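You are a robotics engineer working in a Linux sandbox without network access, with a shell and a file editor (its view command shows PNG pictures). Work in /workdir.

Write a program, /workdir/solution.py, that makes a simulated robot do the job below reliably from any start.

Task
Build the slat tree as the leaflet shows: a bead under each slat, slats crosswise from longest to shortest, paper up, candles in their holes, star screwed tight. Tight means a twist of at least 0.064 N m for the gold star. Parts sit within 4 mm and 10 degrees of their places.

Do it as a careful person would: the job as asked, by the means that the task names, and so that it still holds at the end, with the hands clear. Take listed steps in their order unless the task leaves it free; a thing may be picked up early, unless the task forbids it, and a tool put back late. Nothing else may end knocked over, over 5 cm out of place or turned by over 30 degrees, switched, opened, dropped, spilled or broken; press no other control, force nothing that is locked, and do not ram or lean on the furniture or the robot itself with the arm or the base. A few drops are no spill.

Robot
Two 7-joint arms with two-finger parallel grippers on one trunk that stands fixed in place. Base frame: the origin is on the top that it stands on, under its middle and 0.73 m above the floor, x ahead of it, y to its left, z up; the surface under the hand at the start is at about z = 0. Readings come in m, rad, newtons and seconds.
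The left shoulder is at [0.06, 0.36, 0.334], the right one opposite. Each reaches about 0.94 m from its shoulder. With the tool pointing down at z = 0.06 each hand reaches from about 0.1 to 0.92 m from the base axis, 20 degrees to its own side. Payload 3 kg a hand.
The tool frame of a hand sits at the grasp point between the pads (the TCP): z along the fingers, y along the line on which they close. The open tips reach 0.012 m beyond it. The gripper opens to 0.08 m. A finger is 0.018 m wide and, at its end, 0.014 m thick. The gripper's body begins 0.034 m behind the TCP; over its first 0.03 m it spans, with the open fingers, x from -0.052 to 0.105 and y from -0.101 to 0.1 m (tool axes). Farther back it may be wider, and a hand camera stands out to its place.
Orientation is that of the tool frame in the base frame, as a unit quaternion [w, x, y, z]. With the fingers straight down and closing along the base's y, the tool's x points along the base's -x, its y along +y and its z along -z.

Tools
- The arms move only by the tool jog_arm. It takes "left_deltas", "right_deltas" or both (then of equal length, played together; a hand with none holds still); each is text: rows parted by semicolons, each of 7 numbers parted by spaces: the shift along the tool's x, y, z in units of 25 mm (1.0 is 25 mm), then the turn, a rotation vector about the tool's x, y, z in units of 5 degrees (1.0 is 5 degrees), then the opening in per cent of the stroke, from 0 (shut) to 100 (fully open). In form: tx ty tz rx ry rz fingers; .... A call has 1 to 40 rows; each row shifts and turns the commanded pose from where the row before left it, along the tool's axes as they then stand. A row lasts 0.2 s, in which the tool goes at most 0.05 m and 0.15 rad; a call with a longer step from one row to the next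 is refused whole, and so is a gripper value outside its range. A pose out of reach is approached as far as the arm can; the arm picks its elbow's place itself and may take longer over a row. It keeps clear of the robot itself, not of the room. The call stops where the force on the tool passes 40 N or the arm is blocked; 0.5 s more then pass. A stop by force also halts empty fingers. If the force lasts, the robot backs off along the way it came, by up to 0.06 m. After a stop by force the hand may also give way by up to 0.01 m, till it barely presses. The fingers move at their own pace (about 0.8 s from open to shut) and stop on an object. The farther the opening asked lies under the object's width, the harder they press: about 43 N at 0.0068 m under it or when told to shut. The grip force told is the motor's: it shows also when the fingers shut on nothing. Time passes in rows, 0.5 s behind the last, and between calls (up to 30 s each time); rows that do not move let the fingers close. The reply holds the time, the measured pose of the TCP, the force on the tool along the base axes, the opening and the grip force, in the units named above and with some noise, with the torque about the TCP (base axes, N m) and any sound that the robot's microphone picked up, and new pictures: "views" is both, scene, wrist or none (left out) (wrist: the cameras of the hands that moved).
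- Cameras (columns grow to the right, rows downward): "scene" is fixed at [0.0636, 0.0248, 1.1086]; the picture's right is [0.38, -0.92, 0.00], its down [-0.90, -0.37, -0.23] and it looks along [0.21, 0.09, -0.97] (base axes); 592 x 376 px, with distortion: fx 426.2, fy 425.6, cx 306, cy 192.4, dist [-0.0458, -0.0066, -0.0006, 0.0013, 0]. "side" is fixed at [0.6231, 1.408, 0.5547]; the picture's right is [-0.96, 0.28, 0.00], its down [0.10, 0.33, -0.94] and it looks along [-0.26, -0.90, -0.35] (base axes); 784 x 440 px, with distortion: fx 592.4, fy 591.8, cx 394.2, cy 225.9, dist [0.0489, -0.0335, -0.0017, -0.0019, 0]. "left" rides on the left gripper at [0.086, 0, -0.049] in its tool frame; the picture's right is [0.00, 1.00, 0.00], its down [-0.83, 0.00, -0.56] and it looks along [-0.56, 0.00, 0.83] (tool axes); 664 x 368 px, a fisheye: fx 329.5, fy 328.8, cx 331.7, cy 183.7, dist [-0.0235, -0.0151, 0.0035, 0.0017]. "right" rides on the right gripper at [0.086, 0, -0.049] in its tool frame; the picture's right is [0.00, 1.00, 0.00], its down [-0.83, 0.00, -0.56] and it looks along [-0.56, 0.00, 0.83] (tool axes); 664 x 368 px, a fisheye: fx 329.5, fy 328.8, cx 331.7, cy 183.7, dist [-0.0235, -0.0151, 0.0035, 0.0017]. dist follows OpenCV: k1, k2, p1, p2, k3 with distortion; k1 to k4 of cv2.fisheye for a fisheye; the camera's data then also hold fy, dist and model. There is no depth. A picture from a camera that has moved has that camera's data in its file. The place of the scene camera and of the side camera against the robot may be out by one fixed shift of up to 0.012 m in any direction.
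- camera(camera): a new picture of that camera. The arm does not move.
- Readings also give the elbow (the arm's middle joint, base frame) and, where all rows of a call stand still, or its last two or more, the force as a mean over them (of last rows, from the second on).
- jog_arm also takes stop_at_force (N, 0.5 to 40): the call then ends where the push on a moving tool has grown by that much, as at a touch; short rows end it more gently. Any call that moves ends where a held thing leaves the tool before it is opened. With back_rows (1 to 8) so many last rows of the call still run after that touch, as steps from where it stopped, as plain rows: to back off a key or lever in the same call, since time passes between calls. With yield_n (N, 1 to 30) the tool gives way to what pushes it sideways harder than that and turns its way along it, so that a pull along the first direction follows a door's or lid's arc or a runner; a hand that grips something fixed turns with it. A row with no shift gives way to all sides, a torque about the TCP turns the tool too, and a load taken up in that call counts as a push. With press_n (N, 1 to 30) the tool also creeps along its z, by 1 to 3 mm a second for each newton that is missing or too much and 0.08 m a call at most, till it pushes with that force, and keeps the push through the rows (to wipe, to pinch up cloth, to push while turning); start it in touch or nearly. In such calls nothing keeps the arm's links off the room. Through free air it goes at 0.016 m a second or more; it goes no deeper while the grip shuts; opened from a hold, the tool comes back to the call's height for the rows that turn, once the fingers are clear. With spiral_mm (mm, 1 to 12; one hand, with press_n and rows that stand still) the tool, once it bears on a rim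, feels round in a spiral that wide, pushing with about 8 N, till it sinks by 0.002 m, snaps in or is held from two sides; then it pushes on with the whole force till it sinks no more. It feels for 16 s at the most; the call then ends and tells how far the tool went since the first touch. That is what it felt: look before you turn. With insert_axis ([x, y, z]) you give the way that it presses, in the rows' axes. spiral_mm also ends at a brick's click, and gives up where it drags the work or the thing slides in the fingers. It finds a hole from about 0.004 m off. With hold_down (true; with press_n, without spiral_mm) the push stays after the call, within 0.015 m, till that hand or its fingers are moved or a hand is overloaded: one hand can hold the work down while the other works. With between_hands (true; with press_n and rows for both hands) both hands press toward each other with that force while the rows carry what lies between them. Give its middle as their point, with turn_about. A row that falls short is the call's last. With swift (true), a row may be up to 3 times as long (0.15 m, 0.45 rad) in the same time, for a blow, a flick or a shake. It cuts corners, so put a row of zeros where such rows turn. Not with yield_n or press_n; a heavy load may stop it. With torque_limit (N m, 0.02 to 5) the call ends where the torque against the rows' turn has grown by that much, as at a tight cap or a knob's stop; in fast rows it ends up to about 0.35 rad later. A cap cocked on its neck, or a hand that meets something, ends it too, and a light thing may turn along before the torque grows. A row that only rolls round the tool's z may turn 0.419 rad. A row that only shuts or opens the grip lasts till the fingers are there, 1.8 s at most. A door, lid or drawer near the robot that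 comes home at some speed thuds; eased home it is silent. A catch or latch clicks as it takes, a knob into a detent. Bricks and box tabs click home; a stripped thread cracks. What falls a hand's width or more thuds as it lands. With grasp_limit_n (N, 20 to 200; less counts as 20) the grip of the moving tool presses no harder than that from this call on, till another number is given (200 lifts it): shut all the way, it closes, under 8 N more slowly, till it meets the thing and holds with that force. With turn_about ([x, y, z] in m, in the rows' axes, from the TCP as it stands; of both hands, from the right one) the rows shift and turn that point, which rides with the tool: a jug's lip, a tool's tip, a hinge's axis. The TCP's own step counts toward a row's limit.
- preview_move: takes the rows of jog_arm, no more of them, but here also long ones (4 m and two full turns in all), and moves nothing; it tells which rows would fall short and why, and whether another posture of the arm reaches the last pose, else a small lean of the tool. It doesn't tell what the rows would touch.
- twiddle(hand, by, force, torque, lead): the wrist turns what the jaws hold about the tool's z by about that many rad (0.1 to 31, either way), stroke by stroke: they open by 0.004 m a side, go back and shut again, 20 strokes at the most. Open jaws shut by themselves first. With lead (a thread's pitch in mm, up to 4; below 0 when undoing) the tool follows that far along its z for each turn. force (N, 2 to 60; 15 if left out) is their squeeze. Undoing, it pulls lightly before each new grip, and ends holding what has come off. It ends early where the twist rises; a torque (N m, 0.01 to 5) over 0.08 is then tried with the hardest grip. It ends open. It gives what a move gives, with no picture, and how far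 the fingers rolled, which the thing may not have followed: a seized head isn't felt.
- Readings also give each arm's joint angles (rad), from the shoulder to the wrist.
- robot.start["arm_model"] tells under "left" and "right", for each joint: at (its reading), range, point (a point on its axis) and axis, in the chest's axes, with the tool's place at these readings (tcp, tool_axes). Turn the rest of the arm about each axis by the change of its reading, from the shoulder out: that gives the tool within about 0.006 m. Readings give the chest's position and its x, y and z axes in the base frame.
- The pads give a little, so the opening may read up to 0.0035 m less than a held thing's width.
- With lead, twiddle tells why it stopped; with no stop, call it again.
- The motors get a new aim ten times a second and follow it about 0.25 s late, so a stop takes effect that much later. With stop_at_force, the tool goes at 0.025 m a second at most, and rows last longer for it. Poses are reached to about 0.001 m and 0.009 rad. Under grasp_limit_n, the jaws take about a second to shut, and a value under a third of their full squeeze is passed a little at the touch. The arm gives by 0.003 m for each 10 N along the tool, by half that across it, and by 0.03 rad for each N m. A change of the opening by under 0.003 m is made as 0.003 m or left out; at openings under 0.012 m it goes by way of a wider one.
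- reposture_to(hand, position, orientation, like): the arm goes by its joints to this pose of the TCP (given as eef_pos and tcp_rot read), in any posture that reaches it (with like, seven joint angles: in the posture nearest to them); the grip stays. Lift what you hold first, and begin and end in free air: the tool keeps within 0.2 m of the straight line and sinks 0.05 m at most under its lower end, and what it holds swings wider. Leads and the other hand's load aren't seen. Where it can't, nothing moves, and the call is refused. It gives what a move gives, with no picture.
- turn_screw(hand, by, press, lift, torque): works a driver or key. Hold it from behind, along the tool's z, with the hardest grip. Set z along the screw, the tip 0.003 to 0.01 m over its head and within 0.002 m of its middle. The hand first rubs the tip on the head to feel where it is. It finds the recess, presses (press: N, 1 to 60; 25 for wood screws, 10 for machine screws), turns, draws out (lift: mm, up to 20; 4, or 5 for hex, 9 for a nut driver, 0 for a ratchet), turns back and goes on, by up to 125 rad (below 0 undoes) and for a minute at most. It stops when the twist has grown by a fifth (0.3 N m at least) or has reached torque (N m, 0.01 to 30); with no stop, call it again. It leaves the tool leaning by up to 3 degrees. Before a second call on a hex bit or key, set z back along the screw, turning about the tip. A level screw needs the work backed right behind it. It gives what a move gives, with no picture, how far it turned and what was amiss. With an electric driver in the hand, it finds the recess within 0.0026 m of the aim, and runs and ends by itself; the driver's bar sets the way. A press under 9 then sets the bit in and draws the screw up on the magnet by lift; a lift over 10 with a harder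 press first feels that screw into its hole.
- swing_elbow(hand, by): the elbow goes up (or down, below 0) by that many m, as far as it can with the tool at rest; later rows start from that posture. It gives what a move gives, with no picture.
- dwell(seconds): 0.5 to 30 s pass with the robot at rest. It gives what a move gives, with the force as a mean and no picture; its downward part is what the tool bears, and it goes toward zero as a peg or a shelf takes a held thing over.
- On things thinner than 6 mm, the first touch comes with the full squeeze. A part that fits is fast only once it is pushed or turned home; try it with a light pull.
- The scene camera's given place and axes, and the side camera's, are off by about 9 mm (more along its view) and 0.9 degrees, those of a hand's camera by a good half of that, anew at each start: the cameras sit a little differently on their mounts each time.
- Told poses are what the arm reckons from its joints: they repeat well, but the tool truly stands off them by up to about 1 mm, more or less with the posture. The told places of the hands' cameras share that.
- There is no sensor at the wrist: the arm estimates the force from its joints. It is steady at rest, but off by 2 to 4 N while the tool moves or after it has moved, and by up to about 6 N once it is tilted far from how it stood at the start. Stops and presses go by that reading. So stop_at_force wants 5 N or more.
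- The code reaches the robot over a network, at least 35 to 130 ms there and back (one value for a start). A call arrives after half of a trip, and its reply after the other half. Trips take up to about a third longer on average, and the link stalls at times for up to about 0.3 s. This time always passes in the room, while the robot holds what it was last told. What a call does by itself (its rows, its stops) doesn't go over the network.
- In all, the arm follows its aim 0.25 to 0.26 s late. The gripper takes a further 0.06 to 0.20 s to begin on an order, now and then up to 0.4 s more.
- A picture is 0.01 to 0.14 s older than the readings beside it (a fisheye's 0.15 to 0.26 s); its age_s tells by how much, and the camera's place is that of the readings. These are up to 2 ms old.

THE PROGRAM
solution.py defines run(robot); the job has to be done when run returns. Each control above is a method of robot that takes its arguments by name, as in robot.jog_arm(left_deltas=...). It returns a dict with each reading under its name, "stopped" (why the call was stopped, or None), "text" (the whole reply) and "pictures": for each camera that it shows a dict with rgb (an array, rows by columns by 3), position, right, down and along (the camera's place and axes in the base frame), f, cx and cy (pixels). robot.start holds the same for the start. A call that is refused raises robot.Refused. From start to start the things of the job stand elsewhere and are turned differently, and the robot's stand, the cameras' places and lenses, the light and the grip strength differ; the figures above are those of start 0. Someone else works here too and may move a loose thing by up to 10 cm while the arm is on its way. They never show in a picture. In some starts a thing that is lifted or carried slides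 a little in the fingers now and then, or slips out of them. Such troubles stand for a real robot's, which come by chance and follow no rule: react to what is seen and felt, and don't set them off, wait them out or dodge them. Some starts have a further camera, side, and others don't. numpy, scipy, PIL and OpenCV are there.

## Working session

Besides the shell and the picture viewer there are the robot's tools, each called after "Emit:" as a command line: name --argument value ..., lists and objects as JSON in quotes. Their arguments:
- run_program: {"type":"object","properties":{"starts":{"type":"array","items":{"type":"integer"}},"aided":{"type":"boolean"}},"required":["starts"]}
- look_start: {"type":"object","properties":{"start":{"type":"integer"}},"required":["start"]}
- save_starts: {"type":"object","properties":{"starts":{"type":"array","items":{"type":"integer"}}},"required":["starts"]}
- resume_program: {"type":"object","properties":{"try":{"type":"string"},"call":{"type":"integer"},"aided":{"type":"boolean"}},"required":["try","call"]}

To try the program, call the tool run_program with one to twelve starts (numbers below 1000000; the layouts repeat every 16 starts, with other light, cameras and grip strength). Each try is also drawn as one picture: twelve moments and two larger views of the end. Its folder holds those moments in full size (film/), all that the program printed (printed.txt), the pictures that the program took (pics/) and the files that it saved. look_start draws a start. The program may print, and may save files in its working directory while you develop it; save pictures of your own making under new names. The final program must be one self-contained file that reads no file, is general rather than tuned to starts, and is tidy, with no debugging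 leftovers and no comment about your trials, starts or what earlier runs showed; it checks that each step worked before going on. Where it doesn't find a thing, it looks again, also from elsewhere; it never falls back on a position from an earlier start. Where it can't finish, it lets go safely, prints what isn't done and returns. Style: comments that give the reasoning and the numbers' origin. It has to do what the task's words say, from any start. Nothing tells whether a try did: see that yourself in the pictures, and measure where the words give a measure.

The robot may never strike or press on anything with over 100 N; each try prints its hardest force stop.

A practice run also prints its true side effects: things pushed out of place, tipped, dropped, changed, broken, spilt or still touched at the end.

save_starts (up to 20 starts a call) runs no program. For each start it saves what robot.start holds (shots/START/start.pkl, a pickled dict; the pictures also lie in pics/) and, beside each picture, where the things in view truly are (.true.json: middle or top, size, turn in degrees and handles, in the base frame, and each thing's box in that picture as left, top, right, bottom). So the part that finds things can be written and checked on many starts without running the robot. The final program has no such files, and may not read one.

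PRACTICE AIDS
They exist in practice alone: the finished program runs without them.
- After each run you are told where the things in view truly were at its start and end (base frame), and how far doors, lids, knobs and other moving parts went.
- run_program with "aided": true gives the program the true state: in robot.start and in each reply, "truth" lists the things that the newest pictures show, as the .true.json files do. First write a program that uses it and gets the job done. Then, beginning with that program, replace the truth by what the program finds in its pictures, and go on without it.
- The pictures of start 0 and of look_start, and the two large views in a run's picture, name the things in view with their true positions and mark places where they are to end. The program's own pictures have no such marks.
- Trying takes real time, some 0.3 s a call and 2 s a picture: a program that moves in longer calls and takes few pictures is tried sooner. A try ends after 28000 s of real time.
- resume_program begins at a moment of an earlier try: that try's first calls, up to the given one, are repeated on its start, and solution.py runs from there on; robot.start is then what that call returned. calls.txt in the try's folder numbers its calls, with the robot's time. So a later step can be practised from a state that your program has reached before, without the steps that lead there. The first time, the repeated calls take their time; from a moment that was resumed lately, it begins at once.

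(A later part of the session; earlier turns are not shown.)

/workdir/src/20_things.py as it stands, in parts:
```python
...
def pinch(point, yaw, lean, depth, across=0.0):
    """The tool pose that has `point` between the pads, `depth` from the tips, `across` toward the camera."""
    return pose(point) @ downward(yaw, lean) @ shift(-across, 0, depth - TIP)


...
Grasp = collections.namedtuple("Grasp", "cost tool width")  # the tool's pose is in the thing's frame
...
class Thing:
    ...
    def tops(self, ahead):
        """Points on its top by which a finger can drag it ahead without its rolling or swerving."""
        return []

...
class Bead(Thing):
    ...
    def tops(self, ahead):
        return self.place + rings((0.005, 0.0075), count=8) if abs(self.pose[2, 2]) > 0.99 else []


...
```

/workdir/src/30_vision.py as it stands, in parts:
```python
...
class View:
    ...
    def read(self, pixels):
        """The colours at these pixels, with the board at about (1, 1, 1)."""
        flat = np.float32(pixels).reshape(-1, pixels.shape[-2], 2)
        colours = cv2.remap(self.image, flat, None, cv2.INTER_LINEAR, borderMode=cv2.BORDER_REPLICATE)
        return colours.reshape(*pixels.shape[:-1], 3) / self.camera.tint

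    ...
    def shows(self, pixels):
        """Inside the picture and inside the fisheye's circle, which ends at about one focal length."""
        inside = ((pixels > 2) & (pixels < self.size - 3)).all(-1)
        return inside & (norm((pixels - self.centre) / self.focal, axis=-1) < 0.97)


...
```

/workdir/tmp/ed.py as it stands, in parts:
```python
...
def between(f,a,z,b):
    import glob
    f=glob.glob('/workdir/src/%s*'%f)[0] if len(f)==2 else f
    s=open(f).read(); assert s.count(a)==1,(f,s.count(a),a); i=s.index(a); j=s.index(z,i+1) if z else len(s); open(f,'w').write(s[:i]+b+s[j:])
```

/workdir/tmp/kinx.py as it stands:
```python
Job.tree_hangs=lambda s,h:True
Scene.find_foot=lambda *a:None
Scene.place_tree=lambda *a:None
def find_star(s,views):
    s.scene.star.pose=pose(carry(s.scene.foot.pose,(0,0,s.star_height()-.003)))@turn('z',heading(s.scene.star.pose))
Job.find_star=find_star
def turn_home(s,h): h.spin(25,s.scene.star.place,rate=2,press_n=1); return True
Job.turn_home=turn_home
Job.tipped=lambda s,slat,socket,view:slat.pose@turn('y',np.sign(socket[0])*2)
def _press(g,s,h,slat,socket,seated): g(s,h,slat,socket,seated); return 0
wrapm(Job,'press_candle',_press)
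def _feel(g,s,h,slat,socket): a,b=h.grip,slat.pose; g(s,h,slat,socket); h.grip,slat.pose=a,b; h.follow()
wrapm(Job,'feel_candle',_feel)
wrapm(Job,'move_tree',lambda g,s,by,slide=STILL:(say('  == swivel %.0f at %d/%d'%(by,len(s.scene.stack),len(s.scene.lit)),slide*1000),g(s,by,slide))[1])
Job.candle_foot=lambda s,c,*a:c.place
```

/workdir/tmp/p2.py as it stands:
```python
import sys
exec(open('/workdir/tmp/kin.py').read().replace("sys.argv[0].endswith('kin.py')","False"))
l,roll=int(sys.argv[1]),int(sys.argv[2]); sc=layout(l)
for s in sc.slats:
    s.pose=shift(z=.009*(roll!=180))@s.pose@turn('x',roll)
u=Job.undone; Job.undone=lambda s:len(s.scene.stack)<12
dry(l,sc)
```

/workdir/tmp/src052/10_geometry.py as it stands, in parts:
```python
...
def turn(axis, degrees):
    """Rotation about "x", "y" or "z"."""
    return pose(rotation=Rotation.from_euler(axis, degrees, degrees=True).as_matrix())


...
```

```bash
cd /workdir && cat src/80_job.py
```

```text
# ---------------------------------------------------------------------------------------------
# The job
# ---------------------------------------------------------------------------------------------

STROKE = (-70, 110)  # the wrist's roll at both ends of a half turn; its range of 164 leaves a quarter turn before it
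LIFT = 0.013  # gets the tree 5 mm off the board: some 5 mm only undo a push, and the arm gives 3 mm under its 9 N


class Job(Fetcher):
    def __init__(self, scene):
        super().__init__(scene)
        self.tight = False
        self.pressed = set()  # the holes whose candle was seen to be all the way in
        self.home = None  # the foot's pose at first

    def open_holes(self):
        return [hole for hole in self.scene.holes() if hole not in self.pressed or hole not in self.scene.lit]

    def askew(self):
        """Degrees by which the tree has been turned anticlockwise since the start. Half a turn doesn't show."""
        return wrap(self.scene.tree_heading() - heading(self.home), 180)

    def undone(self):
        scene, parts, empty = self.scene, 12 - len(self.scene.stack), len(self.open_holes())
        return [text for text, left in ((f"{parts} beads and slats aren't on the rod", parts),
                                        (f"{empty} candles aren't in their holes", empty),
                                        ("the star isn't screwed tight", not (self.tight and scene.star_is_on())))
                if left]

    def step(self):
        """The next thing in the leaflet's order."""
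        scene = self.scene
        if self.home is None:
            self.home = scene.foot.pose
        if len(scene.stack) < 12:
            self.make_room()
            self.thread()
            self.put_tree_back()
        elif self.open_holes():
            self.add_candle()
        else:
            self.add_star()

    def watch(self, hand):
        """The rod's top from the other hand, across this hand's line of sight, along which one camera judges poorly."""
        watcher, sight, target = hand.other, heading(hand.pose), carry(self.scene.foot.pose, (0, 0, Foot.stud))
        around = moved(hand.pose, grown(SWEEP, 0.005))
        for yaw in sorted((sight + 90, sight - 90), key=lambda yaw: abs(wrap(yaw + 90 * watcher.side))):
            view = watcher.look_at(target, 0.26, yaw, -30, around)
            if view:
                return [view]
        return []

    def sight(self, hand, watched=False):
        """Measures the held thing and the tree in the same pictures, so that the arms' own errors drop out."""
        scene, thing, views = self.scene, hand.load, [hand.look()]
        if not scene.find_held(hand, views):
            self.lay_aside(hand)
            raise Trouble(f"the {thing.name} has shifted in the fingers")
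        scene.fit_tree(views)
        for view in self.watch(hand) if watched else ():
            view.camera = Camera(view.camera.correction.copy(), view.camera.tint)
            scene.fit_tree([*views, view], [([thing], pinched(hand))], [(view.camera, leeway(2, 2, 0.2, 0.2))])
            hand.grip = inv(hand.pose) @ thing.pose
            hand.other.park()  # near by, it would make the robot shorten this hand's moves

    # ----- moving the tree on its loose foot -----

    def hover(self):
        """Brings the better hand over the rod, above the star's top, with the fingers wide enough to pass round it."""
        above = self.scene.foot.place + 0.195 * UP
        ways = [(hand, hand.over(above, 0.1)) for hand in self.scene.hands if not hand.load]
        hand, over = min(ways, key=lambda way: way[1].cost if way[1] else np.inf)
        if over is None:
            raise Trouble("no hand gets over the tree")
        hand.other.park()
        hand.set_fingers(0.074)
        hand.go(over.posture)
        return hand

    def grip_top(self, hand, thing):
        """The star, the top slat or the rod, by the handle that needs the smallest turn of the wrist."""
        upright = pose(thing.place) @ turn("z", heading(thing.pose))
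        grasp = min(thing.handles, key=lambda grasp: apart(upright @ grasp.tool, hand.pose)[1])
        tool = upright @ grasp.tool
        hand.move(pose(hand.pose[:3, 3], tool[:3, :3]), tool)
        if not hand.take(thing, grasp):
            raise Trouble(f"the fingers missed the {thing.name}")

    def move_tree(self, by, slide=STILL):
        """By its square rod, just off the board. Once the slats cover the rod, the top one turns it where it stands."""
        scene, hand = self.scene, self.hover()
        handle, lift = (scene.foot, shift(z=LIFT)) if len(scene.stack) < 12 else (scene.slats[-1], np.eye(4))
        hand.spin(-by / 2 - hand.roll, scene.foot.place)
        scene.fit_tree([hand.look()])
        try:
            self.grip_top(hand, handle.at(handle.pose))  # a stand-in, since the handle stays part of the tree
            start, goal = hand.pose, scene.tree_motion(by, slide) @ hand.pose
            hand.move(lift @ start, lift @ goal, goal, step=0.005, degrees=4)
            scene.turn_tree(by, slide)
        finally:
            hand.let_go(0.06)
        scene.place_tree([scene.foot.pose @ turn("z", play) for play in (0, 6, -6)], [hand.look()])

    def put_tree_back(self):
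        by, slide = self.askew(), (self.home[:3, 3] - self.scene.foot.place) * [1, 1, 0] * (len(self.scene.stack) < 12)
        if (abs(by) > 20 or norm(slide) > 0.02) and self.scene.tree_has_room(by, slide):
            self.move_tree(by, slide)

    def unblock(self, thing):
        """If it is the tree that bars the hands from the thing, that is turned, or carried a little way off."""
        scene, slides = self.scene, [STILL]
        if len(scene.stack) < 12:
            away = unit((scene.foot.place - thing.place) * [1, 1, 0])
            slides += [carry(turn("z", yaw), length * away) for length in (0.04, 0.08) for yaw in (0, 45, -45, 90, -90)]
        if self.best_way(thing, solid=scene.obstacles([thing, *scene.tree()])):
            for slide, by in itertools.product(slides, (0, 45, -45, 90)):
                if scene.tree_has_room(by, slide):
                    with scene.supposing(by, slide):
                        helps = self.best_way(thing, solid=grown(scene.obstacles([thing]), 0.003))
                    if helps:
                        return self.move_tree(by, slide)
        return super().unblock(thing)

    def present(self, slat, socket):
        """Turns the tree if a column or the other arm makes the hole hard to get at. An easy candle costs about 5.

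        If the candle has swung so far in the fingers that no turn helps, it is put down for a fresh grip.
        """
        scene, candles = self.scene, self.scene.spare(self.scene.candles)
        hand = candles and scene.holder(candles[0])

        def effort(by):
            with scene.supposing(by):
                errand = self.candle_errand(slat, socket)
                way = self.put(hand, hand.load, hand.grasp, errand) if hand else self.best_way(candles[0], errand)
            return (way.cost if way else 100) + (2 + abs(by) / 45 if by else 0)

        if candles and (not hand or hand.load.serves(hand.grasp.tool)) and effort(0) > 11:
            least, by = min((effort(by), by) for by in (0, 30, -30, 60, -60, 90, -90))
            if by:
                self.move_tree(by)
            elif hand and least >= 100:
                self.lay_aside(hand)

    # ----- beads and slats -----

    def make_room(self):
        """Before a slat goes on: lays aside what the slats would bar the hands from, by the time its turn comes."""
        scene, level = self.scene, len(self.scene.stack)
        if level % 2 == 0 or any(hand.load for hand in scene.hands):
            return
        for thing in scene.spare([*scene.beads, *scene.slats[level // 2 + 1:], scene.star]):
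            if norm(thing.place - scene.foot.place) < 0.25:
                tree = scene.coming(thing)
                lifted = np.array([shift(z=z) @ thing.pose for z in np.arange(0, 0.08, 0.01)])
                covered = solid_gaps(lifted, thing.solid, tree).min() < 0
                if covered or not self.best_way(thing, solid=scene.obstacles([thing]) + tree):
                    self.lay_aside(self.pick_up(thing))
                    self.put_tree_back()

    def thread(self):
        """The rod's top meets the palm, so a part is let go some 3 cm down the rod, and slides the rest."""
        scene, level = self.scene, len(self.scene.stack)
        above = shift(z=max(BOARD + 0.18 - scene.seat(level)[2, 3], 0.003))
        hand = self.fetch(scene.next_parts(), Errand(above @ scene.seat(level), 0.05))
        part, aside = hand.load, hand.roomiest([shift(y=0.045), shift(y=-0.045)])  # a held slat would hide the rod
        for attempt in range(3):
            hand.move(hand.pose @ aside)
            self.sight(hand, watched=attempt + self.troubles > 0)
            goal = above @ part.nearest(scene.seat(level)) @ inv(hand.grip)
            high = shift(z=0.05) @ goal
            hand.move(high)
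            hand.move(goal, step=0.003, stop_at_force=6)
            if scene.on_rod(part, Foot.shoulder + 0.004):  # its underside is past the rod's end, even if it rubs
                break
            hand.move(high)
        else:
            trouble = hand.failed(hand.q, f"the {part.name} doesn't go onto the rod")
            if self.troubles:  # a fresh grip may do better
                self.lay_aside(hand)
            raise trouble
        hand.release()
        hand.move(high, high @ aside)
        part.pose = part.nearest(scene.seat(level))
        view = hand.look()
        scene.fit_tree([view])
        part.pose = part.nearest(scene.seat(level))
        if scene.confirm(part, [view], SEATED):
            scene.take_stock()
        if len(scene.stack) == level:
            part.pose = None
            raise Trouble(f"the {part.name} isn't to be seen in its place")

    # ----- candles -----

    def candle_errand(self, slat, socket):
        return Errand(shift(z=-slat.give) @ slat.pose @ pose(socket), slat.give + 0.028, [slat])

    def upright(self, hand, foot):
        """The tool pose that stands the held candle on this point."""
        return pose(foot) @ turn("z", heading(hand.load.pose)) @ inv(hand.grip)

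    def tipped(self, slat, socket, view):
        """The pose of the slat while a candle presses on its end."""
        level = slat.pose
        seeds = [level @ turn("y", np.sign(socket[0]) * tilt) for tilt in (2.5, 0, 5, 7.5)]
        seen = self.scene.choose(slat, seeds, [view], leeway(1, 0.5, (1, 2), 1, level), bar=-0.2)
        found, slat.pose = slat.pose, level
        if not seen:
            raise Trouble(f"the {slat.name} isn't to be seen under the candle")
        return found

    def candle_foot(self, candle, slat, top, view):
        """Where a candle stands on the slat's `top`: on the line of sight to where it was believed to be.

        The paper's white pattern may merge with the wax and so draw the foot toward the camera.
        That seldom befalls both of the wax's contrasts, so the farther of their two fits is taken.
        """
        eye, foot = carry(inv(top), [view.pose[:3, 3], candle.place])
        start = pose(carry(top, foot + (eye - foot) * foot[2] / (foot[2] - eye[2])), candle.pose[:3, :3])
        others = [thing for thing in self.scene.known() if thing not in (slat, candle)]
        trials = [candle.at(start), candle.at(start)]
        trials[1].outlines = candle.on_paper
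        for trial in trials:
            fit([([trial], leeway(2, 0.05, 3, 0.1, top))], [view], others, reach=8)
        return max((trial.place for trial in trials), key=lambda place: norm(place - view.pose[:3, 3]))

    def feel_candle(self, hand, slat, socket):
        """Stands the candle beside its hole, till the slat tips. One picture then tells its foot's place to 0.4 mm."""
        mouth, across = carry(slat.pose, socket) + HOLE * UP, hand.pose[:3, 1]
        beside = self.upright(hand, mouth + 0.007 * across * np.sign(across @ (mouth - slat.place)))
        hand.move(shift(z=0.006) @ beside)
        for depth in (0.004, 0.008):
            hand.move(shift(z=-depth) @ beside, step=0.004)
            view = hand.look()
            top = self.tipped(slat, socket, view) @ shift(z=0.006)
            if angle(top[:3, 2], UP) > 1:
                hand.grip = pose(carry(inv(hand.pose), self.candle_foot(hand.load, slat, top, view)), hand.grip[:3, :3])
                slat.pose = shift(*top[:2, 3], slat.place[2]) @ turn("z", heading(top))
                break
        hand.move(shift(z=0.006) @ beside, step=0.006)

    def press_candle(self, hand, slat, socket, seated):
        """Pushes past the tool pose `seated` and comes back. Tells how high the candle stands, by the slat's tilt.

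        At 7 mm or more it has missed the hole. If it is only part way in, twisting helps it down;
        under 1.2 mm the tilt is too slight to tell.
        """
        for more, yaws in ((0, ()), (0.002, (5, -5) * 3), (0.003, (5, -5) * 3)):
            deep = shift(z=-slat.give - more) @ seated
            pivot = pose(carry(deep @ hand.grip, (0, 0, 0)))
            twists = [pivot @ turn("z", yaw) @ inv(pivot) @ deep for yaw in yaws]
            if hand.move(deep, deep, *twists, deep, seated, step=0.002, stop_at_force=12):
                hand.move(seated)
            high = hand.load.place[2] - carry(self.tipped(slat, socket, hand.look()), socket)[2]
            if not 0.0012 < high < 0.007:
                break
        return high

    def insert_candle(self, slat, socket):
        """A hole takes the candle from 1.4 mm off. A miss swings it in the fingers by some degrees."""
        errand = self.candle_errand(slat, socket)
        hand = self.fetch(self.scene.candles, errand)
        for attempt in range(4):
            taken = hand.grip
            self.sight(hand)
            distance, degrees = apart(taken, hand.grip)
            if attempt or distance > 0.008 or degrees > 12:
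                hand = self.fetch(self.scene.candles, errand)
            else:  # it hasn't slid; and its place before the grip told more than this picture's 3 mm and 4 degrees
                hand.grip = taken
                hand.follow()
            self.feel_candle(hand, slat, socket)
            seated = self.upright(hand, carry(slat.pose, socket))
            hand.move(shift(z=HOLE + 0.005) @ seated)
            high = self.press_candle(hand, slat, socket, seated)
            if high < 0.004:
                return hand, high
            hand.move(shift(z=0.028) @ seated, step=0.005)
        raise hand.failed(hand.q, "the candle doesn't go into its hole")

    def add_candle(self):
        scene = self.scene
        slat, socket = hole = self.open_holes()[0]
        self.pressed.discard(hole)
        if hole in scene.lit:
            hand, _ = self.seize(scene.lit[hole], self.candle_errand(slat, socket))
            seated = shift(z=carry(slat.pose, socket)[2] - hand.load.place[2]) @ hand.pose
            high = self.press_candle(hand, slat, socket, seated)
        else:
            self.present(slat, socket)
            hand, high = self.insert_candle(slat, socket)
        candle = scene.lit[hole] = hand.load
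        hand.let_go(0.03)
        views = [hand.look()]
        scene.fit_tree(views)
        candle.pose = shift(z=high) @ candle.pose
        seen = scene.confirm(candle, views, leeway(0.3, 3, 1, 1))
        if candle.place[2] < carry(slat.pose, socket)[2] + 0.0028:
            self.pressed.add(hole)
        if not seen or hole not in self.pressed:
            raise Trouble("the candle doesn't sit in its hole")

    # ----- the star -----

    def star_height(self):
        return (inv(self.scene.foot.pose) @ self.scene.star.pose)[2, 3]

    def tree_hangs(self, hand):
        """A light pull on the star: if the thread has caught, the tree comes up with it."""
        scene, parts = self.scene, self.scene.tree()
        scene.fit_tree([hand.look()])
        before, low = scene.foot.place[2], hand.pose
        hand.move(shift(z=LIFT) @ low, stop_at_force=25)
        lifted = hand.pose[2, 3] - low[2, 3]
        for part in parts:
            part.pose = shift(z=lifted / 2) @ part.pose
        fit([(parts, leeway(0.3, 5, 0.1, 0.3))], [hand.look()], scene.known(), reach=10)
        hangs = scene.foot.place[2] - before > lifted / 2
        scene.arrange()
        hand.move(shift(z=-0.002 if hangs else 0.012) @ low, step=0.004)
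        return hangs

    def set_star_on(self):
        """The bore takes the stud from 1 mm off. If the pictures' aim keeps missing, it is tried all round that."""
        scene, star = self.scene, self.scene.star
        self.put_tree_back()
        hand = self.fetch([star], Errand(scene.foot.pose @ shift(z=Foot.stud + 0.002), 0.03))
        for attempt in range(8):
            off = carry(turn("z", 120 * attempt + 60 * (attempt > 4)), (0.001 * (attempt > 1), 0, 0))

            def aim(height):
                hub = carry(scene.foot.pose, (0, 0, Foot.stud + height)) + off
                return pose(hub) @ turn("z", heading(star.pose)) @ inv(hand.grip)

            hand.spin(STROKE[0] - hand.roll, star.place)
            hand.move(aim(0.012))
            self.sight(hand, watched=True)
            hand.move(aim(0.008), aim(0.003), step=0.005)
            hand.move(aim(-0.005), step=0.001, stop_at_force=5)
            try:
                between_pads = carry(hand.pose, hand.grip[:3, 3] * [1, 0, 1])  # surer than the pictures
                hand.spin(STROKE[1] - hand.roll, between_pads, rate=6, press_n=5)
                if self.tree_hangs(hand):
                    return hand
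            except Trouble:
                hand.let_go(0.05)  # the star may have caught, and would take the tree along
                raise
        hand.move(aim(0.03))
        raise hand.failed(hand.q, "the star's thread doesn't catch")

    def find_star(self, views):
        """The star and the tree under it, in the same pictures."""
        scene, star = self.scene, self.scene.star
        star.pose = pose(carry(scene.foot.pose, (0, 0, self.star_height()))) @ turn("z", heading(star.pose))
        scene.fit_tree(views, [([star], leeway(0.3, 2, 0.5, 5))])
        if match([star], views, scene.known()).share < star.sure - 0.1:
            raise Trouble("the star isn't on the stud")

    def tighten(self, hand, by):
        """A short turn; tells whether the tree came along, as it does once the star is on its seat, a hard stop.

        Pressed with 10 N, the loose foot slips on the board at 0.25 to 0.5 N m: four times what "tight" asks
        for or more, and no harm to the thread. The wrist's own torque reading wanders by 0.1 N m.
        """
        scene, before = self.scene, self.askew()
        hand.spin(by, scene.star.place, rate=4, press_n=10)
        scene.place_tree([scene.foot.pose @ turn("z", -along) for along in np.arange(0, by + 1, 7.5)], [hand.look()])
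        return wrap(before - self.askew(), 180) > 8

    def turn_home(self, hand):
        """One stroke in short turns; tells whether the star is tight.

        The tree is then turned back just off the board, and 15 degrees too far: so the last turn tightens, too.
        """
        scene = self.scene
        while hand.roll < STROKE[1] - 10:
            if self.tighten(hand, 30):
                low, back = hand.pose, max(self.askew(), -50) - 15
                hand.move(shift(z=LIFT) @ low, stop_at_force=25)
                hand.spin(back, scene.star.place, rate=4)
                scene.turn_tree(back)
                hand.move(shift(z=low[2, 3] - 0.002 - hand.pose[2, 3]) @ hand.pose, step=0.004)
                scene.place_tree([scene.foot.pose], [hand.look()])
                if self.tighten(hand, 15):
                    return True
        return False

    def add_star(self):
        """Half turns, since the plate is the same after one. The pitch is 1 mm; the last 2 mm go slowly."""
        scene, star = self.scene, self.scene.star
        self.tight = False
        hand = self.hover() if scene.star_is_on() else self.set_star_on()
        try:
            for _ in range(24):
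                hand.let_go(0.005, spare=0.064)  # wide enough to pass round the star's points
                views = [hand.look()]
                hand.spin(STROKE[0] - hand.roll, scene.foot.place)
                self.find_star([*views, hand.look()])
                if self.tight:
                    return
                self.grip_top(hand, star)
                if self.star_height() > Foot.shoulder + 0.002:
                    hand.spin(STROKE[1] - hand.roll, star.place, press_n=6)
                else:
                    self.tight = self.turn_home(hand)
            raise Trouble("the star doesn't come to its seat")
        finally:
            hand.let_go(0.05)


def run(robot):
    scene = Scene(robot)
    job, unsure = Job(scene), True
    while (unsure or job.undone()) and job.troubles < 8:
        try:
            if unsure:
                scene.survey()
                unsure = False
            else:
                job.step()
                job.troubles, unsure = 0, not job.undone()  # the finished tree gets a last look from all sides
        except (Trouble, robot.Refused) as trouble:
            print(f"Looking again: {trouble}")
            job.troubles, unsure = job.troubles + 1, True
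    for hand in scene.hands:
        with contextlib.suppress(Trouble, robot.Refused):
            if hand.load:
                job.lay_aside(hand)
            hand.park()
    print("Not done: " + "; ".join(job.undone()) if job.undone() else "The tree is built.")
```

```bash
cd /workdir && cat tmp/kin.py tmp/kall.sh tmp/ed.py
```

```text
# kinematic dry run of the job with perfect vision:  kin.py [-v] layouts...
exec(open('/workdir/tmp/layouts.py').read())
import types,traceback
VERB='-v' in sys.argv; OUT=[]
def say(*a):
    OUT.append(' '.join(map(str,a)))
    if VERB: print(*a,flush=True)
class Kin:
    class Refused(Exception): pass
    def __init__(s,sc): s.w=max(h.width*bool(h.load) for h in sc.hands)-.001; s.sc=sc; s.t=0; s.start=sc.robot.start; s.last=None
    def check(s,h,q,what):
        sc=s.sc; T=h.arm.tools(q); skip=[t for t in sc.known() if solid_gaps(T,fingers(0),t.body()).min()<.002 or t is s.last]
        solid=sc.obstacles(skip)+moved(h.other.pose,PALM)
        g=[solid_gaps(T,PALM,sc.obstacles()+sc.ground()+h.arm.stand+moved(h.other.pose,PALM)).min(),h.arm_gaps(q,fingers(h.gap),solid,h.other.q).min()+.01,solid_gaps(T,fingers(h.gap),solid).min()]
        if h.load: g.append(solid_gaps(T,moved(h.grip,h.load.solid),sc.obstacles([sc.foot,sc.rack]+sc.stack*(not isinstance(h.load,(Slat,Bead))))).min()+.002)
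        if min(g)<0: say('   HIT',what,h.name,np.array(g)*1000,T[-1,:3,3])
    def reposture_to(s,hand,position,orientation,like):
        h=s.sc.hands[hand=='right']; q=np.array(like); s.t+=.8+1.4*np.abs(q-h.q).max(); place(h,q); return s.ret()
    def jog_arm(s,views=None,**k):
        for h in s.sc.hands:
            rows=k.get(h.name+'_deltas')
            if not rows: continue
            rows=np.array([r.split() for r in rows.split(';')],float); T=h.pose; q=h.q[None]; Q=[]
            if len(rows)>40: say('   ROWS',len(rows))
            for r in rows:
                if norm(r[3:6])*np.radians(5)>(.419 if norm(r[[0,1,2,3,4]])<1e-4 else .15) or norm(r[:3])>2: say('   LONGROW',r); break
            for r in rows:
                T=T@twist(np.r_[r[:3]*.025,np.radians(r[3:6]*5)]); q,ok=h.arm.solve(q,T[None],rounds=6); Q.append(q[0])
            if not ok[0]: say('   SHORT',h.name,'%.0fmm'%(1000*apart(h.arm.tools(q)[0],T)[0]),sys._getframe(3).f_code.co_name,T[:3,3])
            s.check(h,np.array(Q),'jog'); place(h,q[0]); s.t+=.55+.2*len(rows); s.sc.readings[h.name+'_finger_gap']=max(rows[-1,6]*.0008,s.w if h.load or s.taking else 0)
        return s.ret()
    def dwell(s,seconds): s.t+=seconds+.3; return s.ret()
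    def ret(s): s.sc.readings['stopped']=None; return s.sc.readings
Kin.w=0; Kin.taking=False
def wrapm(cls,name,f):
    g=getattr(cls,name); setattr(cls,name,lambda s,*a,**k:f(g,s,*a,**k))
def take(g,h,thing,grasp):
    r=h.scene.robot; r.w=grasp.width-.001; r.taking=True; r.last=thing; x=g(h,thing,grasp); r.taking=False
    say('  take',thing.name,h.name[0],'lean %.0f'%angle(-h.pose[:3,2],UP),'cost %.1f'%grasp.cost); return x
wrapm(Hand,'take',take)
Hand.look=lambda h:(h.scene.call('dwell',seconds=1),types.SimpleNamespace(blockers=[],camera=h.camera,pose=h.pose@CAMERA))[1]
Scene.choose=lambda s,t,seeds,*a,**k:True; Scene.find_again=lambda *a:None; Scene.find_held=lambda *a:True; Scene.confirm=lambda *a,**k:True
Scene.fit_tree=lambda s,*a,**k:s.arrange()
def fit(*a,**k): pass
def noted(name):
    def f(g,s,*a,**k):
        t=time.time(); say('  ==',name,*[getattr(getattr(x,'load',x),'name','') for x in a if isinstance(x,(Hand,Thing))]); return g(s,*a,**k)
    return f
for n in ('hand_over','push'): wrapm(Fetcher,n,noted(n))
def lay(g,s,h,*a,**k):
    t=h.load; g(s,h,*a,**k); low=min(carry(t.pose,o.points)[:,2].min() for o in t.outlines); t.pose=shift(z=BOARD-low)@t.pose; say('  == laid',t.name,(t.place-s.scene.leaflet.place)*1000)
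wrapm(Fetcher,'lay_aside',lay)
def watch(g,s,*a,**k):
    r=g(s,*a,**k)
    if not r: say('   NOWATCH')
    return r
wrapm(Job,'watch',watch)
if '-w' in sys.argv: wrapm(Job,'sight',lambda g,s,h,watched=False:g(s,h,not isinstance(h.load,Candle)))
if os.path.exists('/workdir/tmp/kinx.py'): exec(open('/workdir/tmp/kinx.py').read())
def dry(l,sc=None):
    del OUT[:]; sc=sc or layout(l); sc.robot=Kin(sc); job=Job(sc); t0=time.process_time()
    try:
        while job.undone():
            say('STEP',len(sc.stack),len(sc.lit),'cpu %.0f'%(time.process_time()-t0)); job.step()
        for h in sc.hands: h.park()
    except Trouble as e: say('  TROUBLE at',len(sc.stack),len(sc.lit),e); pickle.dump(dump_state(sc),open('/workdir/tmp/stuck%d.pkl'%l,'wb'))
    except Exception: say('  CRASH',traceback.format_exc()[-700:])
    print(l,'t=%.0f cpu=%.0f'%(sc.robot.t,time.process_time()-t0),'|'.join(' '.join(x.split()) for x in OUT if not x.startswith('STEP') and not (x.startswith('  take') and float(x.split()[-1])<4)),flush=True)
def stuck(l):
    sc=Scene(FakeRobot(l)); load_state(sc,pickle.load(open('/workdir/tmp/stuck%d.pkl'%l,'rb'))); return sc
if __name__=='__main__' and sys.argv[0].endswith('kin.py'):
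    for l in [int(a) for a in sys.argv[1:] if a[0]!='-']: dry(l)
#!/bin/bash
cd /workdir; export OMP_NUM_THREADS=1 OPENBLAS_NUM_THREADS=1
o=""; L=""; for a in "$@"; do case $a in -*) o="$o $a";; *) L="$L $a";; esac; done
echo ${L:-$(seq 0 15)} | tr ' ' '\n' | xargs -P2 -n1 python tmp/kin.py $o
def sub(f,a,b):
    import glob
    f=glob.glob('/workdir/src/%s*'%f)[0] if len(f)==2 else f
    s=open(f).read(); assert s.count(a)==1,(f,s.count(a),a); open(f,'w').write(s.replace(a,b))
def between(f,a,z,b):
    import glob
    f=glob.glob('/workdir/src/%s*'%f)[0] if len(f)==2 else f
    s=open(f).read(); assert s.count(a)==1,(f,s.count(a),a); i=s.index(a); j=s.index(z,i+1) if z else len(s); open(f,'w').write(s[:i]+b+s[j:])
```

```bash
cd /workdir && cat tmp/v.py tmp/p1.py tmp/ends.py tmp/pics.py
```

```text
import glob,pickle,json,time,sys
exec(''.join(open(f).read() for f in sorted(glob.glob('/workdir/src/*.py'))))
np.set_printoptions(precision=2,suppress=True,linewidth=200)
class FakeRobot:
    class Refused(Exception): pass
    def __init__(s,layout=0): s.start=pickle.load(open('/workdir/shots/%d/start.pkl'%layout,'rb'))
_p=FakeRobot().start
MOUNT=inv(pose(_p['left_eef_pos'],Rotation.from_quat(np.roll(_p['left_tcp_rot'],-1)).as_matrix()))@pose(_p['pictures']['left']['position'],Rotation.from_matrix(np.array([_p['pictures']['left'][k] for k in('right','down','along')]).T).as_matrix())
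def loadview(sc,f,gap=.08):
    d=pickle.load(open(f,'rb')); (k,p),=d['pictures'].items(); h=sc.hands[k=='right']
    C=pose(p['position'],Rotation.from_matrix(np.array([p['right'],p['down'],p['along']]).T).as_matrix())
    T=C@inv(MOUNT); r={}
    for hh,TT,q in ((h,T,h.arm.postures(T[None])[0][0,0]),(h.other,h.other.arm.tools(h.other.rest[None])[0],h.other.rest)):
        r.update({hh.name+'_eef_pos':TT[:3,3],hh.name+'_tcp_rot':np.roll(Rotation.from_matrix(TT[:3,:3]).as_quat(),1),hh.name+'_finger_gap':gap,hh.name+'_joint angles':q})
    sc.readings=r; v=h.view(p); v.rgb=p['rgb']; v.d=d; v.name=f.split('/')[-1][:-4]; v.hand=h; return v
def draw(view,things,others=(),z=2,crop=None):
    im=cv2.resize(view.rgb[:,:,::-1],None,fx=z,fy=z,interpolation=cv2.INTER_CUBIC); P=[]
    for t in things:
        m=marks(t,view,others); o=edges(m,view,4); ok=np.abs(o)<1.2+.0005*norm(m.slopes,axis=1); P+=list(m.pixels)
        for p,g in zip(m.pixels,ok): cv2.circle(im,tuple(((p+.5)*z*16-8).astype(int)),16,(255,255,0) if g else (255,0,255),-1,cv2.LINE_AA,4)
    if crop:
        c=(np.min(P,0)+np.max(P,0))/2*z if P else np.array([300,200])*z; im=cv2.getRectSubPix(im,crop,tuple(map(float,c)))
    cv2.putText(im,view.name,(5,15),0,.5,(0,255,255)); return im
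def sheet(ims,cols,out='/workdir/tmp/a.png'):
    while len(ims)%cols: ims.append(0*ims[0])
    cv2.imwrite(out,np.vstack([np.hstack(ims[i:i+cols]) for i in range(0,len(ims),cols)]))
def truth(layout):
    seen={}
    for f in glob.glob(f'/workdir/shots/{layout}/pics/*.true.json'):
        for t in json.load(open(f))['things']: seen[(t['name'],tuple(t.get('centre',t.get('top',[]))))]=t
    return list(seen.values())
NAMES={'longest':0,'extra long':1,'long':2,'medium':3,'short':4,'shortest':5}
def truethings(layout):
    B,S,C=[],[],[]
    for t in truth(layout):
        c=np.array(t['centre']); n=t['name']
        if 'bead' in n: x=Bead(pose(c)); B.append(x)
        elif 'slat' in n: x=Slat(t['size'][0],pose(c)@turn('z',t['yaw'])); S.append(x)
        elif 'candle' in n: x=Candle(pose(c-[0,0,.0245])); C.append(x)
        x.true=t
    return B,sorted(S,key=lambda s:-s.length),sorted(C,key=lambda s:-s.place[1])
def survey(s):
    sc=Scene(FakeRobot(s%16)); return sc,{n:loadview(sc,f'/workdir/runs/026_start{s}/{n}.pkl') for n in 'L0 R0 L1 L2 L3 L4 R1 R2 R3 R4'.split()}
def cams(sc): return ' '.join(str(np.r_[h.camera.correction[:3,3]*1000,np.degrees(rotvec(h.camera.correction))]) for h in sc.hands)
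def residuals(t,views,others,reach=4):
    R=[]
    for v in views:
        m=marks(t,v,others); o=edges(m,v,reach); P=carry(inv(t.pose),m.points); n=unit(m.slopes)@t.pose[:3,:3]
        R.append(np.c_[P*1000,n,o,o/norm(m.slopes,axis=1)*1000,m.weights.sum(1)>1])
    return np.concatenate(R)
def rep(name,R,**sel):
    print(name,*['| %s n%d f%.2f %.2fpx %.2fmm sd%.2f'%(k,m.sum(),np.isfinite(R[m,6]).mean(),np.nanmedian(R[m,6]),np.nanmedian(R[m,7]),1.48*np.nanmedian(np.abs(R[m,6]-np.nanmedian(R[m,6])))) for k,m in sel.items() if m.sum()>3])
def close(f,gap=.044):
    sc=Scene(FakeRobot(0)); w=pickle.load(open('/workdir/tmp/W.pkl','rb'))[0]
    for h,c in zip(sc.hands,w['cal']): h.camera.correction[:]=c
    v=loadview(sc,f'/workdir/runs/{f[:3]}_start0/{f[4:]}.pkl',gap); T=[]
    for n,p in v.d.get('things',[]):
        T.append(Slat(int(n.split()[0])/1000,p) if 'slat' in n else dict(bead=Bead,foot=Foot,rack=Rack,candle=Candle,star=Star)[n](p))
    return v,T
def rect(v,T,xs,ys,z,res=.0001):
    x,y=np.meshgrid(np.arange(*xs,res),np.arange(*ys,res)); return np.uint8(np.clip(v.read(v.project(carry(T,np.dstack([x,y,0*x+z]))))*150,0,255))[:,:,::-1].copy()
def tune(build,x0,cases,rounds=6,reach=4):
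    """cases: (thing, leeway, views, others). joint GN on dims (mm) + poses"""
    x=np.array(x0,float); base=[c[0].pose.copy() for c in cases]
    for it in range(rounds):
        rows=[];miss=[];n=len(x)+6*len(cases); prior=np.zeros(n); pr=np.zeros(n); pr[:len(x)]=1/1.5**2; prior[:len(x)]=x-x0
        for i,(t,lw,views,oth) in enumerate(cases):
            sl=slice(len(x)+6*i,len(x)+6*i+6); pr[sl]=1/np.diag(lw)**2; prior[sl]=np.r_[t.place-base[i][:3,3],rotvec(t.pose@inv(base[i]))]
            for v in views:
                t.outlines=build(*x/1000); m=marks(t,v,oth); o=edges(m,v,reach if it>1 else 2*reach); g=np.isfinite(o)
                if g.sum()<3: continue
                J=np.zeros((len(o),n)); J[:,sl]=np.c_[m.slopes,np.cross(m.points-t.place,m.slopes)]
                for k in range(len(x)):
                    y=x.copy(); y[k]+=.02; t.outlines=build(*y/1000); m2=marks(t,v,oth)
                    if not len(m2.pixels): continue
                    j=norm(m.pixels[:,None]-m2.pixels,axis=2).argmin(1); d=((m2.pixels[j]-m.pixels)*m.normals).sum(1); J[:,k]=np.where(norm(m2.pixels[j]-m.pixels,axis=1)<.4,d/.02,0)
                rows.append(J[g]); miss.append(o[g])
        J=np.concatenate(rows); r=np.concatenate(miss); step=np.zeros(n)
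        for s in (4,2,1,1):
            Wt=J.T/(1+((r-J@step)/s)**2)**2; H=Wt@J+np.diag(pr); step=np.linalg.solve(H,Wt@r-pr*prior)
        x+=step[:len(x)]
        for i,(t,*_) in enumerate(cases): P=pose(t.place); t.pose=P@twist(step[len(x)+6*i:][:6])@inv(P)@t.pose; t.outlines=build(*x/1000)
    print(x,'+-',np.sqrt(np.diag(inv(H))[:len(x)]),'mad %.2f'%np.median(abs(r))); 
    for c,b in zip(cases,base): print('   ',c[2][0].name,(c[0].place-b[:3,3])*1000,'%.1f'%apart(c[0].pose,b)[1],'%.2f'%match([c[0]],c[2],c[3]).share)
    return x
_dev=open('/workdir/tmp/dev.py').read(); exec(_dev[_dev.index('def dump_state'):_dev.index('def flush')])
def rec(run,n,when='after',sc=None):
    """recorded view -> scene, view"""
    d=pickle.load(open(glob.glob('/workdir/runs/%s*/v%04d.pkl'%(run,n))[0],'rb')); own=sc is None; sc=sc or Scene(FakeRobot(0))
    if own: load_state(sc,d[when])
    p=dict(d['pic'],rgb=cv2.imdecode(d['png'],1)[:,:,::-1].copy()); h=sc.hands[d['hand']=='right']
    v=View(p,h.camera,d['blockers']); v.rgb=p['rgb']; v.name='%s/%d'%(run,n); v.hand=h; v.d=d; v.truth=d['truth']; return sc,v
def recs(run): return sorted(int(f[-8:-4]) for f in glob.glob('/workdir/runs/%s*/v*.pkl'%run))
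def tru(v,t):
    key=t.name.split()[-1]; c=carry(t.pose,(0,0,.0245 if key=='candle' else 0))
    L=[x for x in v.truth if key in x['name'] and (key!='slat' or abs(x['size'][0]-t.length)<.005)]
    x=min(L,key=lambda x:norm(c-x['centre'])); return c-x['centre'],x
def ckpt(run,n):
    sc=Scene(FakeRobot(0)); load_state(sc,pickle.load(open(glob.glob('/workdir/runs/%s*/ck.pkl'%run)[0],'rb'))[n]); return sc
exec(open('/workdir/tmp/v.py').read())
def stat(sc,s,v,local,normal,least):
    eye=v.pose[:3,3]; facing=unit(carry(inv(s.pose),eye))@normal
    if facing<.4: return
    P=carry(s.pose,local); px=v.project(P); keep=v.shows(px)
    keep[keep]=~hidden(eye,P[keep],v.blockers+sc.bodies([s]))
    if keep.sum()<least: return
    red=v.read(px[keep])[:,0]
    return [norm(eye-s.place),facing,np.percentile(red,95)/np.percentile(red,50),np.percentile(red,90)/np.percentile(red,30),np.percentile(red,97)/np.percentile(red,60)]
A,B,W=[],[],[]
for d in sorted(glob.glob('/workdir/runs/05[01]_*')+glob.glob('/workdir/runs/04[45]_*')):
    run=d.split('/')[-1]
    for n in recs(run)[:60:2]:
        sc,v=rec(run,n)
        if not sc.calibrated: sc=ckpt(run,min(pickle.load(open(d+'/ck.pkl','rb')))); _,v=rec(run,n,sc=sc)
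        for s in sc.spare(sc.slats):
            if sc.holder(s) or match([s],[v],sc.known()).share<.7: continue
            g=np.array(list(itertools.product(np.arange(-s.length/2+.004,s.length/2-.004,.002),np.arange(-.011,.0111,.002),[.006])))
            g=g[np.all([norm((g-h)[:,:2],axis=1)>.011 for h in [(0,0,0),*s.sockets]],axis=0)]
            r=stat(sc,s,v,g,UP,200)
            if r: A.append(r); W.append((run,n,s.name))
            for side in (1,-1):
                g=np.array(list(itertools.product(np.arange(-s.length/2+.004,s.length/2-.004,.002),[side*.015],[-.002,0,.002])))
                r=stat(sc,s,v,g,np.array([0,side,0]),80)
                if r: B.append(r)
A,B=np.array(A),np.array(B); print(len(A),len(B))
for k in (2,3,4): print('paper',np.percentile(A[:,k],[0,.5,2,10,50,90]),'side',np.percentile(B[:,k],[10,50,90,98]))
for i in np.argsort(A[:,2])[:5]: print(W[i],A[i])
exec(open('/workdir/tmp/v.py').read())
ims=[]
for d in sorted(glob.glob('/workdir/runs/%s_*'%sys.argv[1])):
    run=d.split('/')[-1]; best=None
    for n in recs(run)[-8:]:
        sc,v=rec(run,n); c=carry(sc.foot.pose,(0,0,.15)); p=v.project(c[None])[0]
        ray=unit(v.pose[:3,3]-c); s=angle(ray,UP)
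        if 70<p[0]<594 and 80<p[1]<290 and (best is None or s>best[0]): best=(s,v,p,norm(v.pose[:3,3]-c))
    s,v,p,dist=best; w=int(330*.3/dist)
    im=cv2.resize(cv2.getRectSubPix(v.rgb[:,:,::-1].copy(),(w,w),tuple(map(float,p))),(400,400),interpolation=cv2.INTER_CUBIC)
    cv2.putText(im,run[-3:],(5,15),0,.5,(0,255,255)); ims.append(im)
sheet(ims,4)
import sys,cv2,numpy as np,glob
ims=[]
for a in sys.argv[1:]:
    r,n=a.split('/'); f=glob.glob('/workdir/runs/%s/pics/%03d_*.png'%(r.replace('.','_start'),int(n)))[0]
    im=cv2.imread(f); cv2.putText(im,a+f[-9:-4],(5,15),0,.5,(0,255,255)); ims.append(im)
while len(ims)%2: ims.append(0*ims[0])
cv2.imwrite('/workdir/tmp/a.png',np.vstack([np.hstack(ims[i:i+2]) for i in range(0,len(ims),2)]))
```

```bash
cd /workdir && python - <<'E'
exec(open('tmp/ed.py').read())
between('20','        """Best near the middle, with the square hole','    def tops(self, ahead):\n        along','''        """Best near the middle, with the square hole a little toward the camera, where it shows.

        Paper down or on its edge, it is best taken off the middle, which it leaves to the other hand.
        """
        end, places = self.length / 2 - 0.009, np.arange(-0.097, 0.1, 0.015)
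        places, leans = [*places[np.abs(places) < end - 0.005], end, -end], (0, 15, -15, 23, 30, 40)
        for roll, width, best in ((0, 0.03, 0.008), (180, 0.03, 0.053), (90, 0.012, 0.053), (-90, 0.012, 0.053)):
            for side, lean, ahead, room in itertools.product((1, -1), leans, places, (0.0015, 0.0048)):
                sin, cos = np.sin(np.radians(abs(lean))), np.cos(np.radians(lean))
                tool = pinch((side * ahead, 0, 0), 90 - 90 * side, lean, (0.006 - room - 0.009 * sin) / cos)
                cost = abs(lean) / 15 + abs(ahead - best) * (40 if ahead > 0 else 55) + (room - 0.0015) * 300
                yield Grasp(cost + 6 * (roll != 0), turn("x", roll) @ tool, width)

''')
E
export OMP_NUM_THREADS=1 OPENBLAS_NUM_THREADS=1
(timeout 550 python tmp/p2.py 12 180 -v > tmp/o1.txt 2>&1 &  timeout 550 python tmp/p2.py 12 90 -v > tmp/o2.txt 2>&1; wait); cat tmp/o1.txt tmp/o2.txt
```

```text
STEP 0 0 cpu 0
  take bead r lean 0 cost 0.0
STEP 1 0 cpu 2
  take 230 mm slat l lean 0 cost 6.0
  == hand_over 230 mm slat
  take 230 mm slat r lean 135 cost 0.0
STEP 2 0 cpu 8
  take bead r lean 0 cost 0.0
STEP 3 0 cpu 10
  take 200 mm slat l lean 30 cost 8.0
  == hand_over 200 mm slat
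  take 200 mm slat r lean 105 cost 0.0
STEP 4 0 cpu 15
  take bead r lean 0 cost 0.0
STEP 5 0 cpu 16
  take 170 mm slat l lean 0 cost 6.0
  == hand_over 170 mm slat
  take 170 mm slat r lean 135 cost 0.0
STEP 6 0 cpu 23
  take bead r lean 11 cost 2.6
STEP 7 0 cpu 25
  take 140 mm slat l lean 40 cost 9.0
  == hand_over 140 mm slat
  take 140 mm slat r lean 95 cost 0.0
STEP 8 0 cpu 28
  take bead l lean 1 cost 0.5
STEP 9 0 cpu 31
  take 110 mm slat r lean 0 cost 6.3
  == hand_over 110 mm slat
  take 110 mm slat l lean 120 cost 0.0
STEP 10 0 cpu 57
  take bead l lean 7 cost 0.0
STEP 11 0 cpu 59
  take 80 mm slat l lean 0 cost 7.8
  == hand_over 80 mm slat
  take 80 mm slat r lean 135 cost 0.6
12 t=548 cpu=71 take 230 mm slat l lean 0 cost 6.0|== hand_over 230 mm slat|take 200 mm slat l lean 30 cost 8.0|== hand_over 200 mm slat|take 170 mm slat l lean 0 cost 6.0|== hand_over 170 mm slat|take 140 mm slat l lean 40 cost 9.0|== hand_over 140 mm slat|take 110 mm slat r lean 0 cost 6.3|== hand_over 110 mm slat|take 80 mm slat l lean 0 cost 7.8|== hand_over 80 mm slat
STEP 0 0 cpu 0
  take bead r lean 0 cost 0.0
STEP 1 0 cpu 2
  take 230 mm slat l lean 0 cost 6.0
  == hand_over 230 mm slat
  TROUBLE at 1 0 no free way for the right arm
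12 t=51 cpu=188 take 230 mm slat l lean 0 cost 6.0|== hand_over 230 mm slat|TROUBLE at 1 0 no free way for the right arm
```

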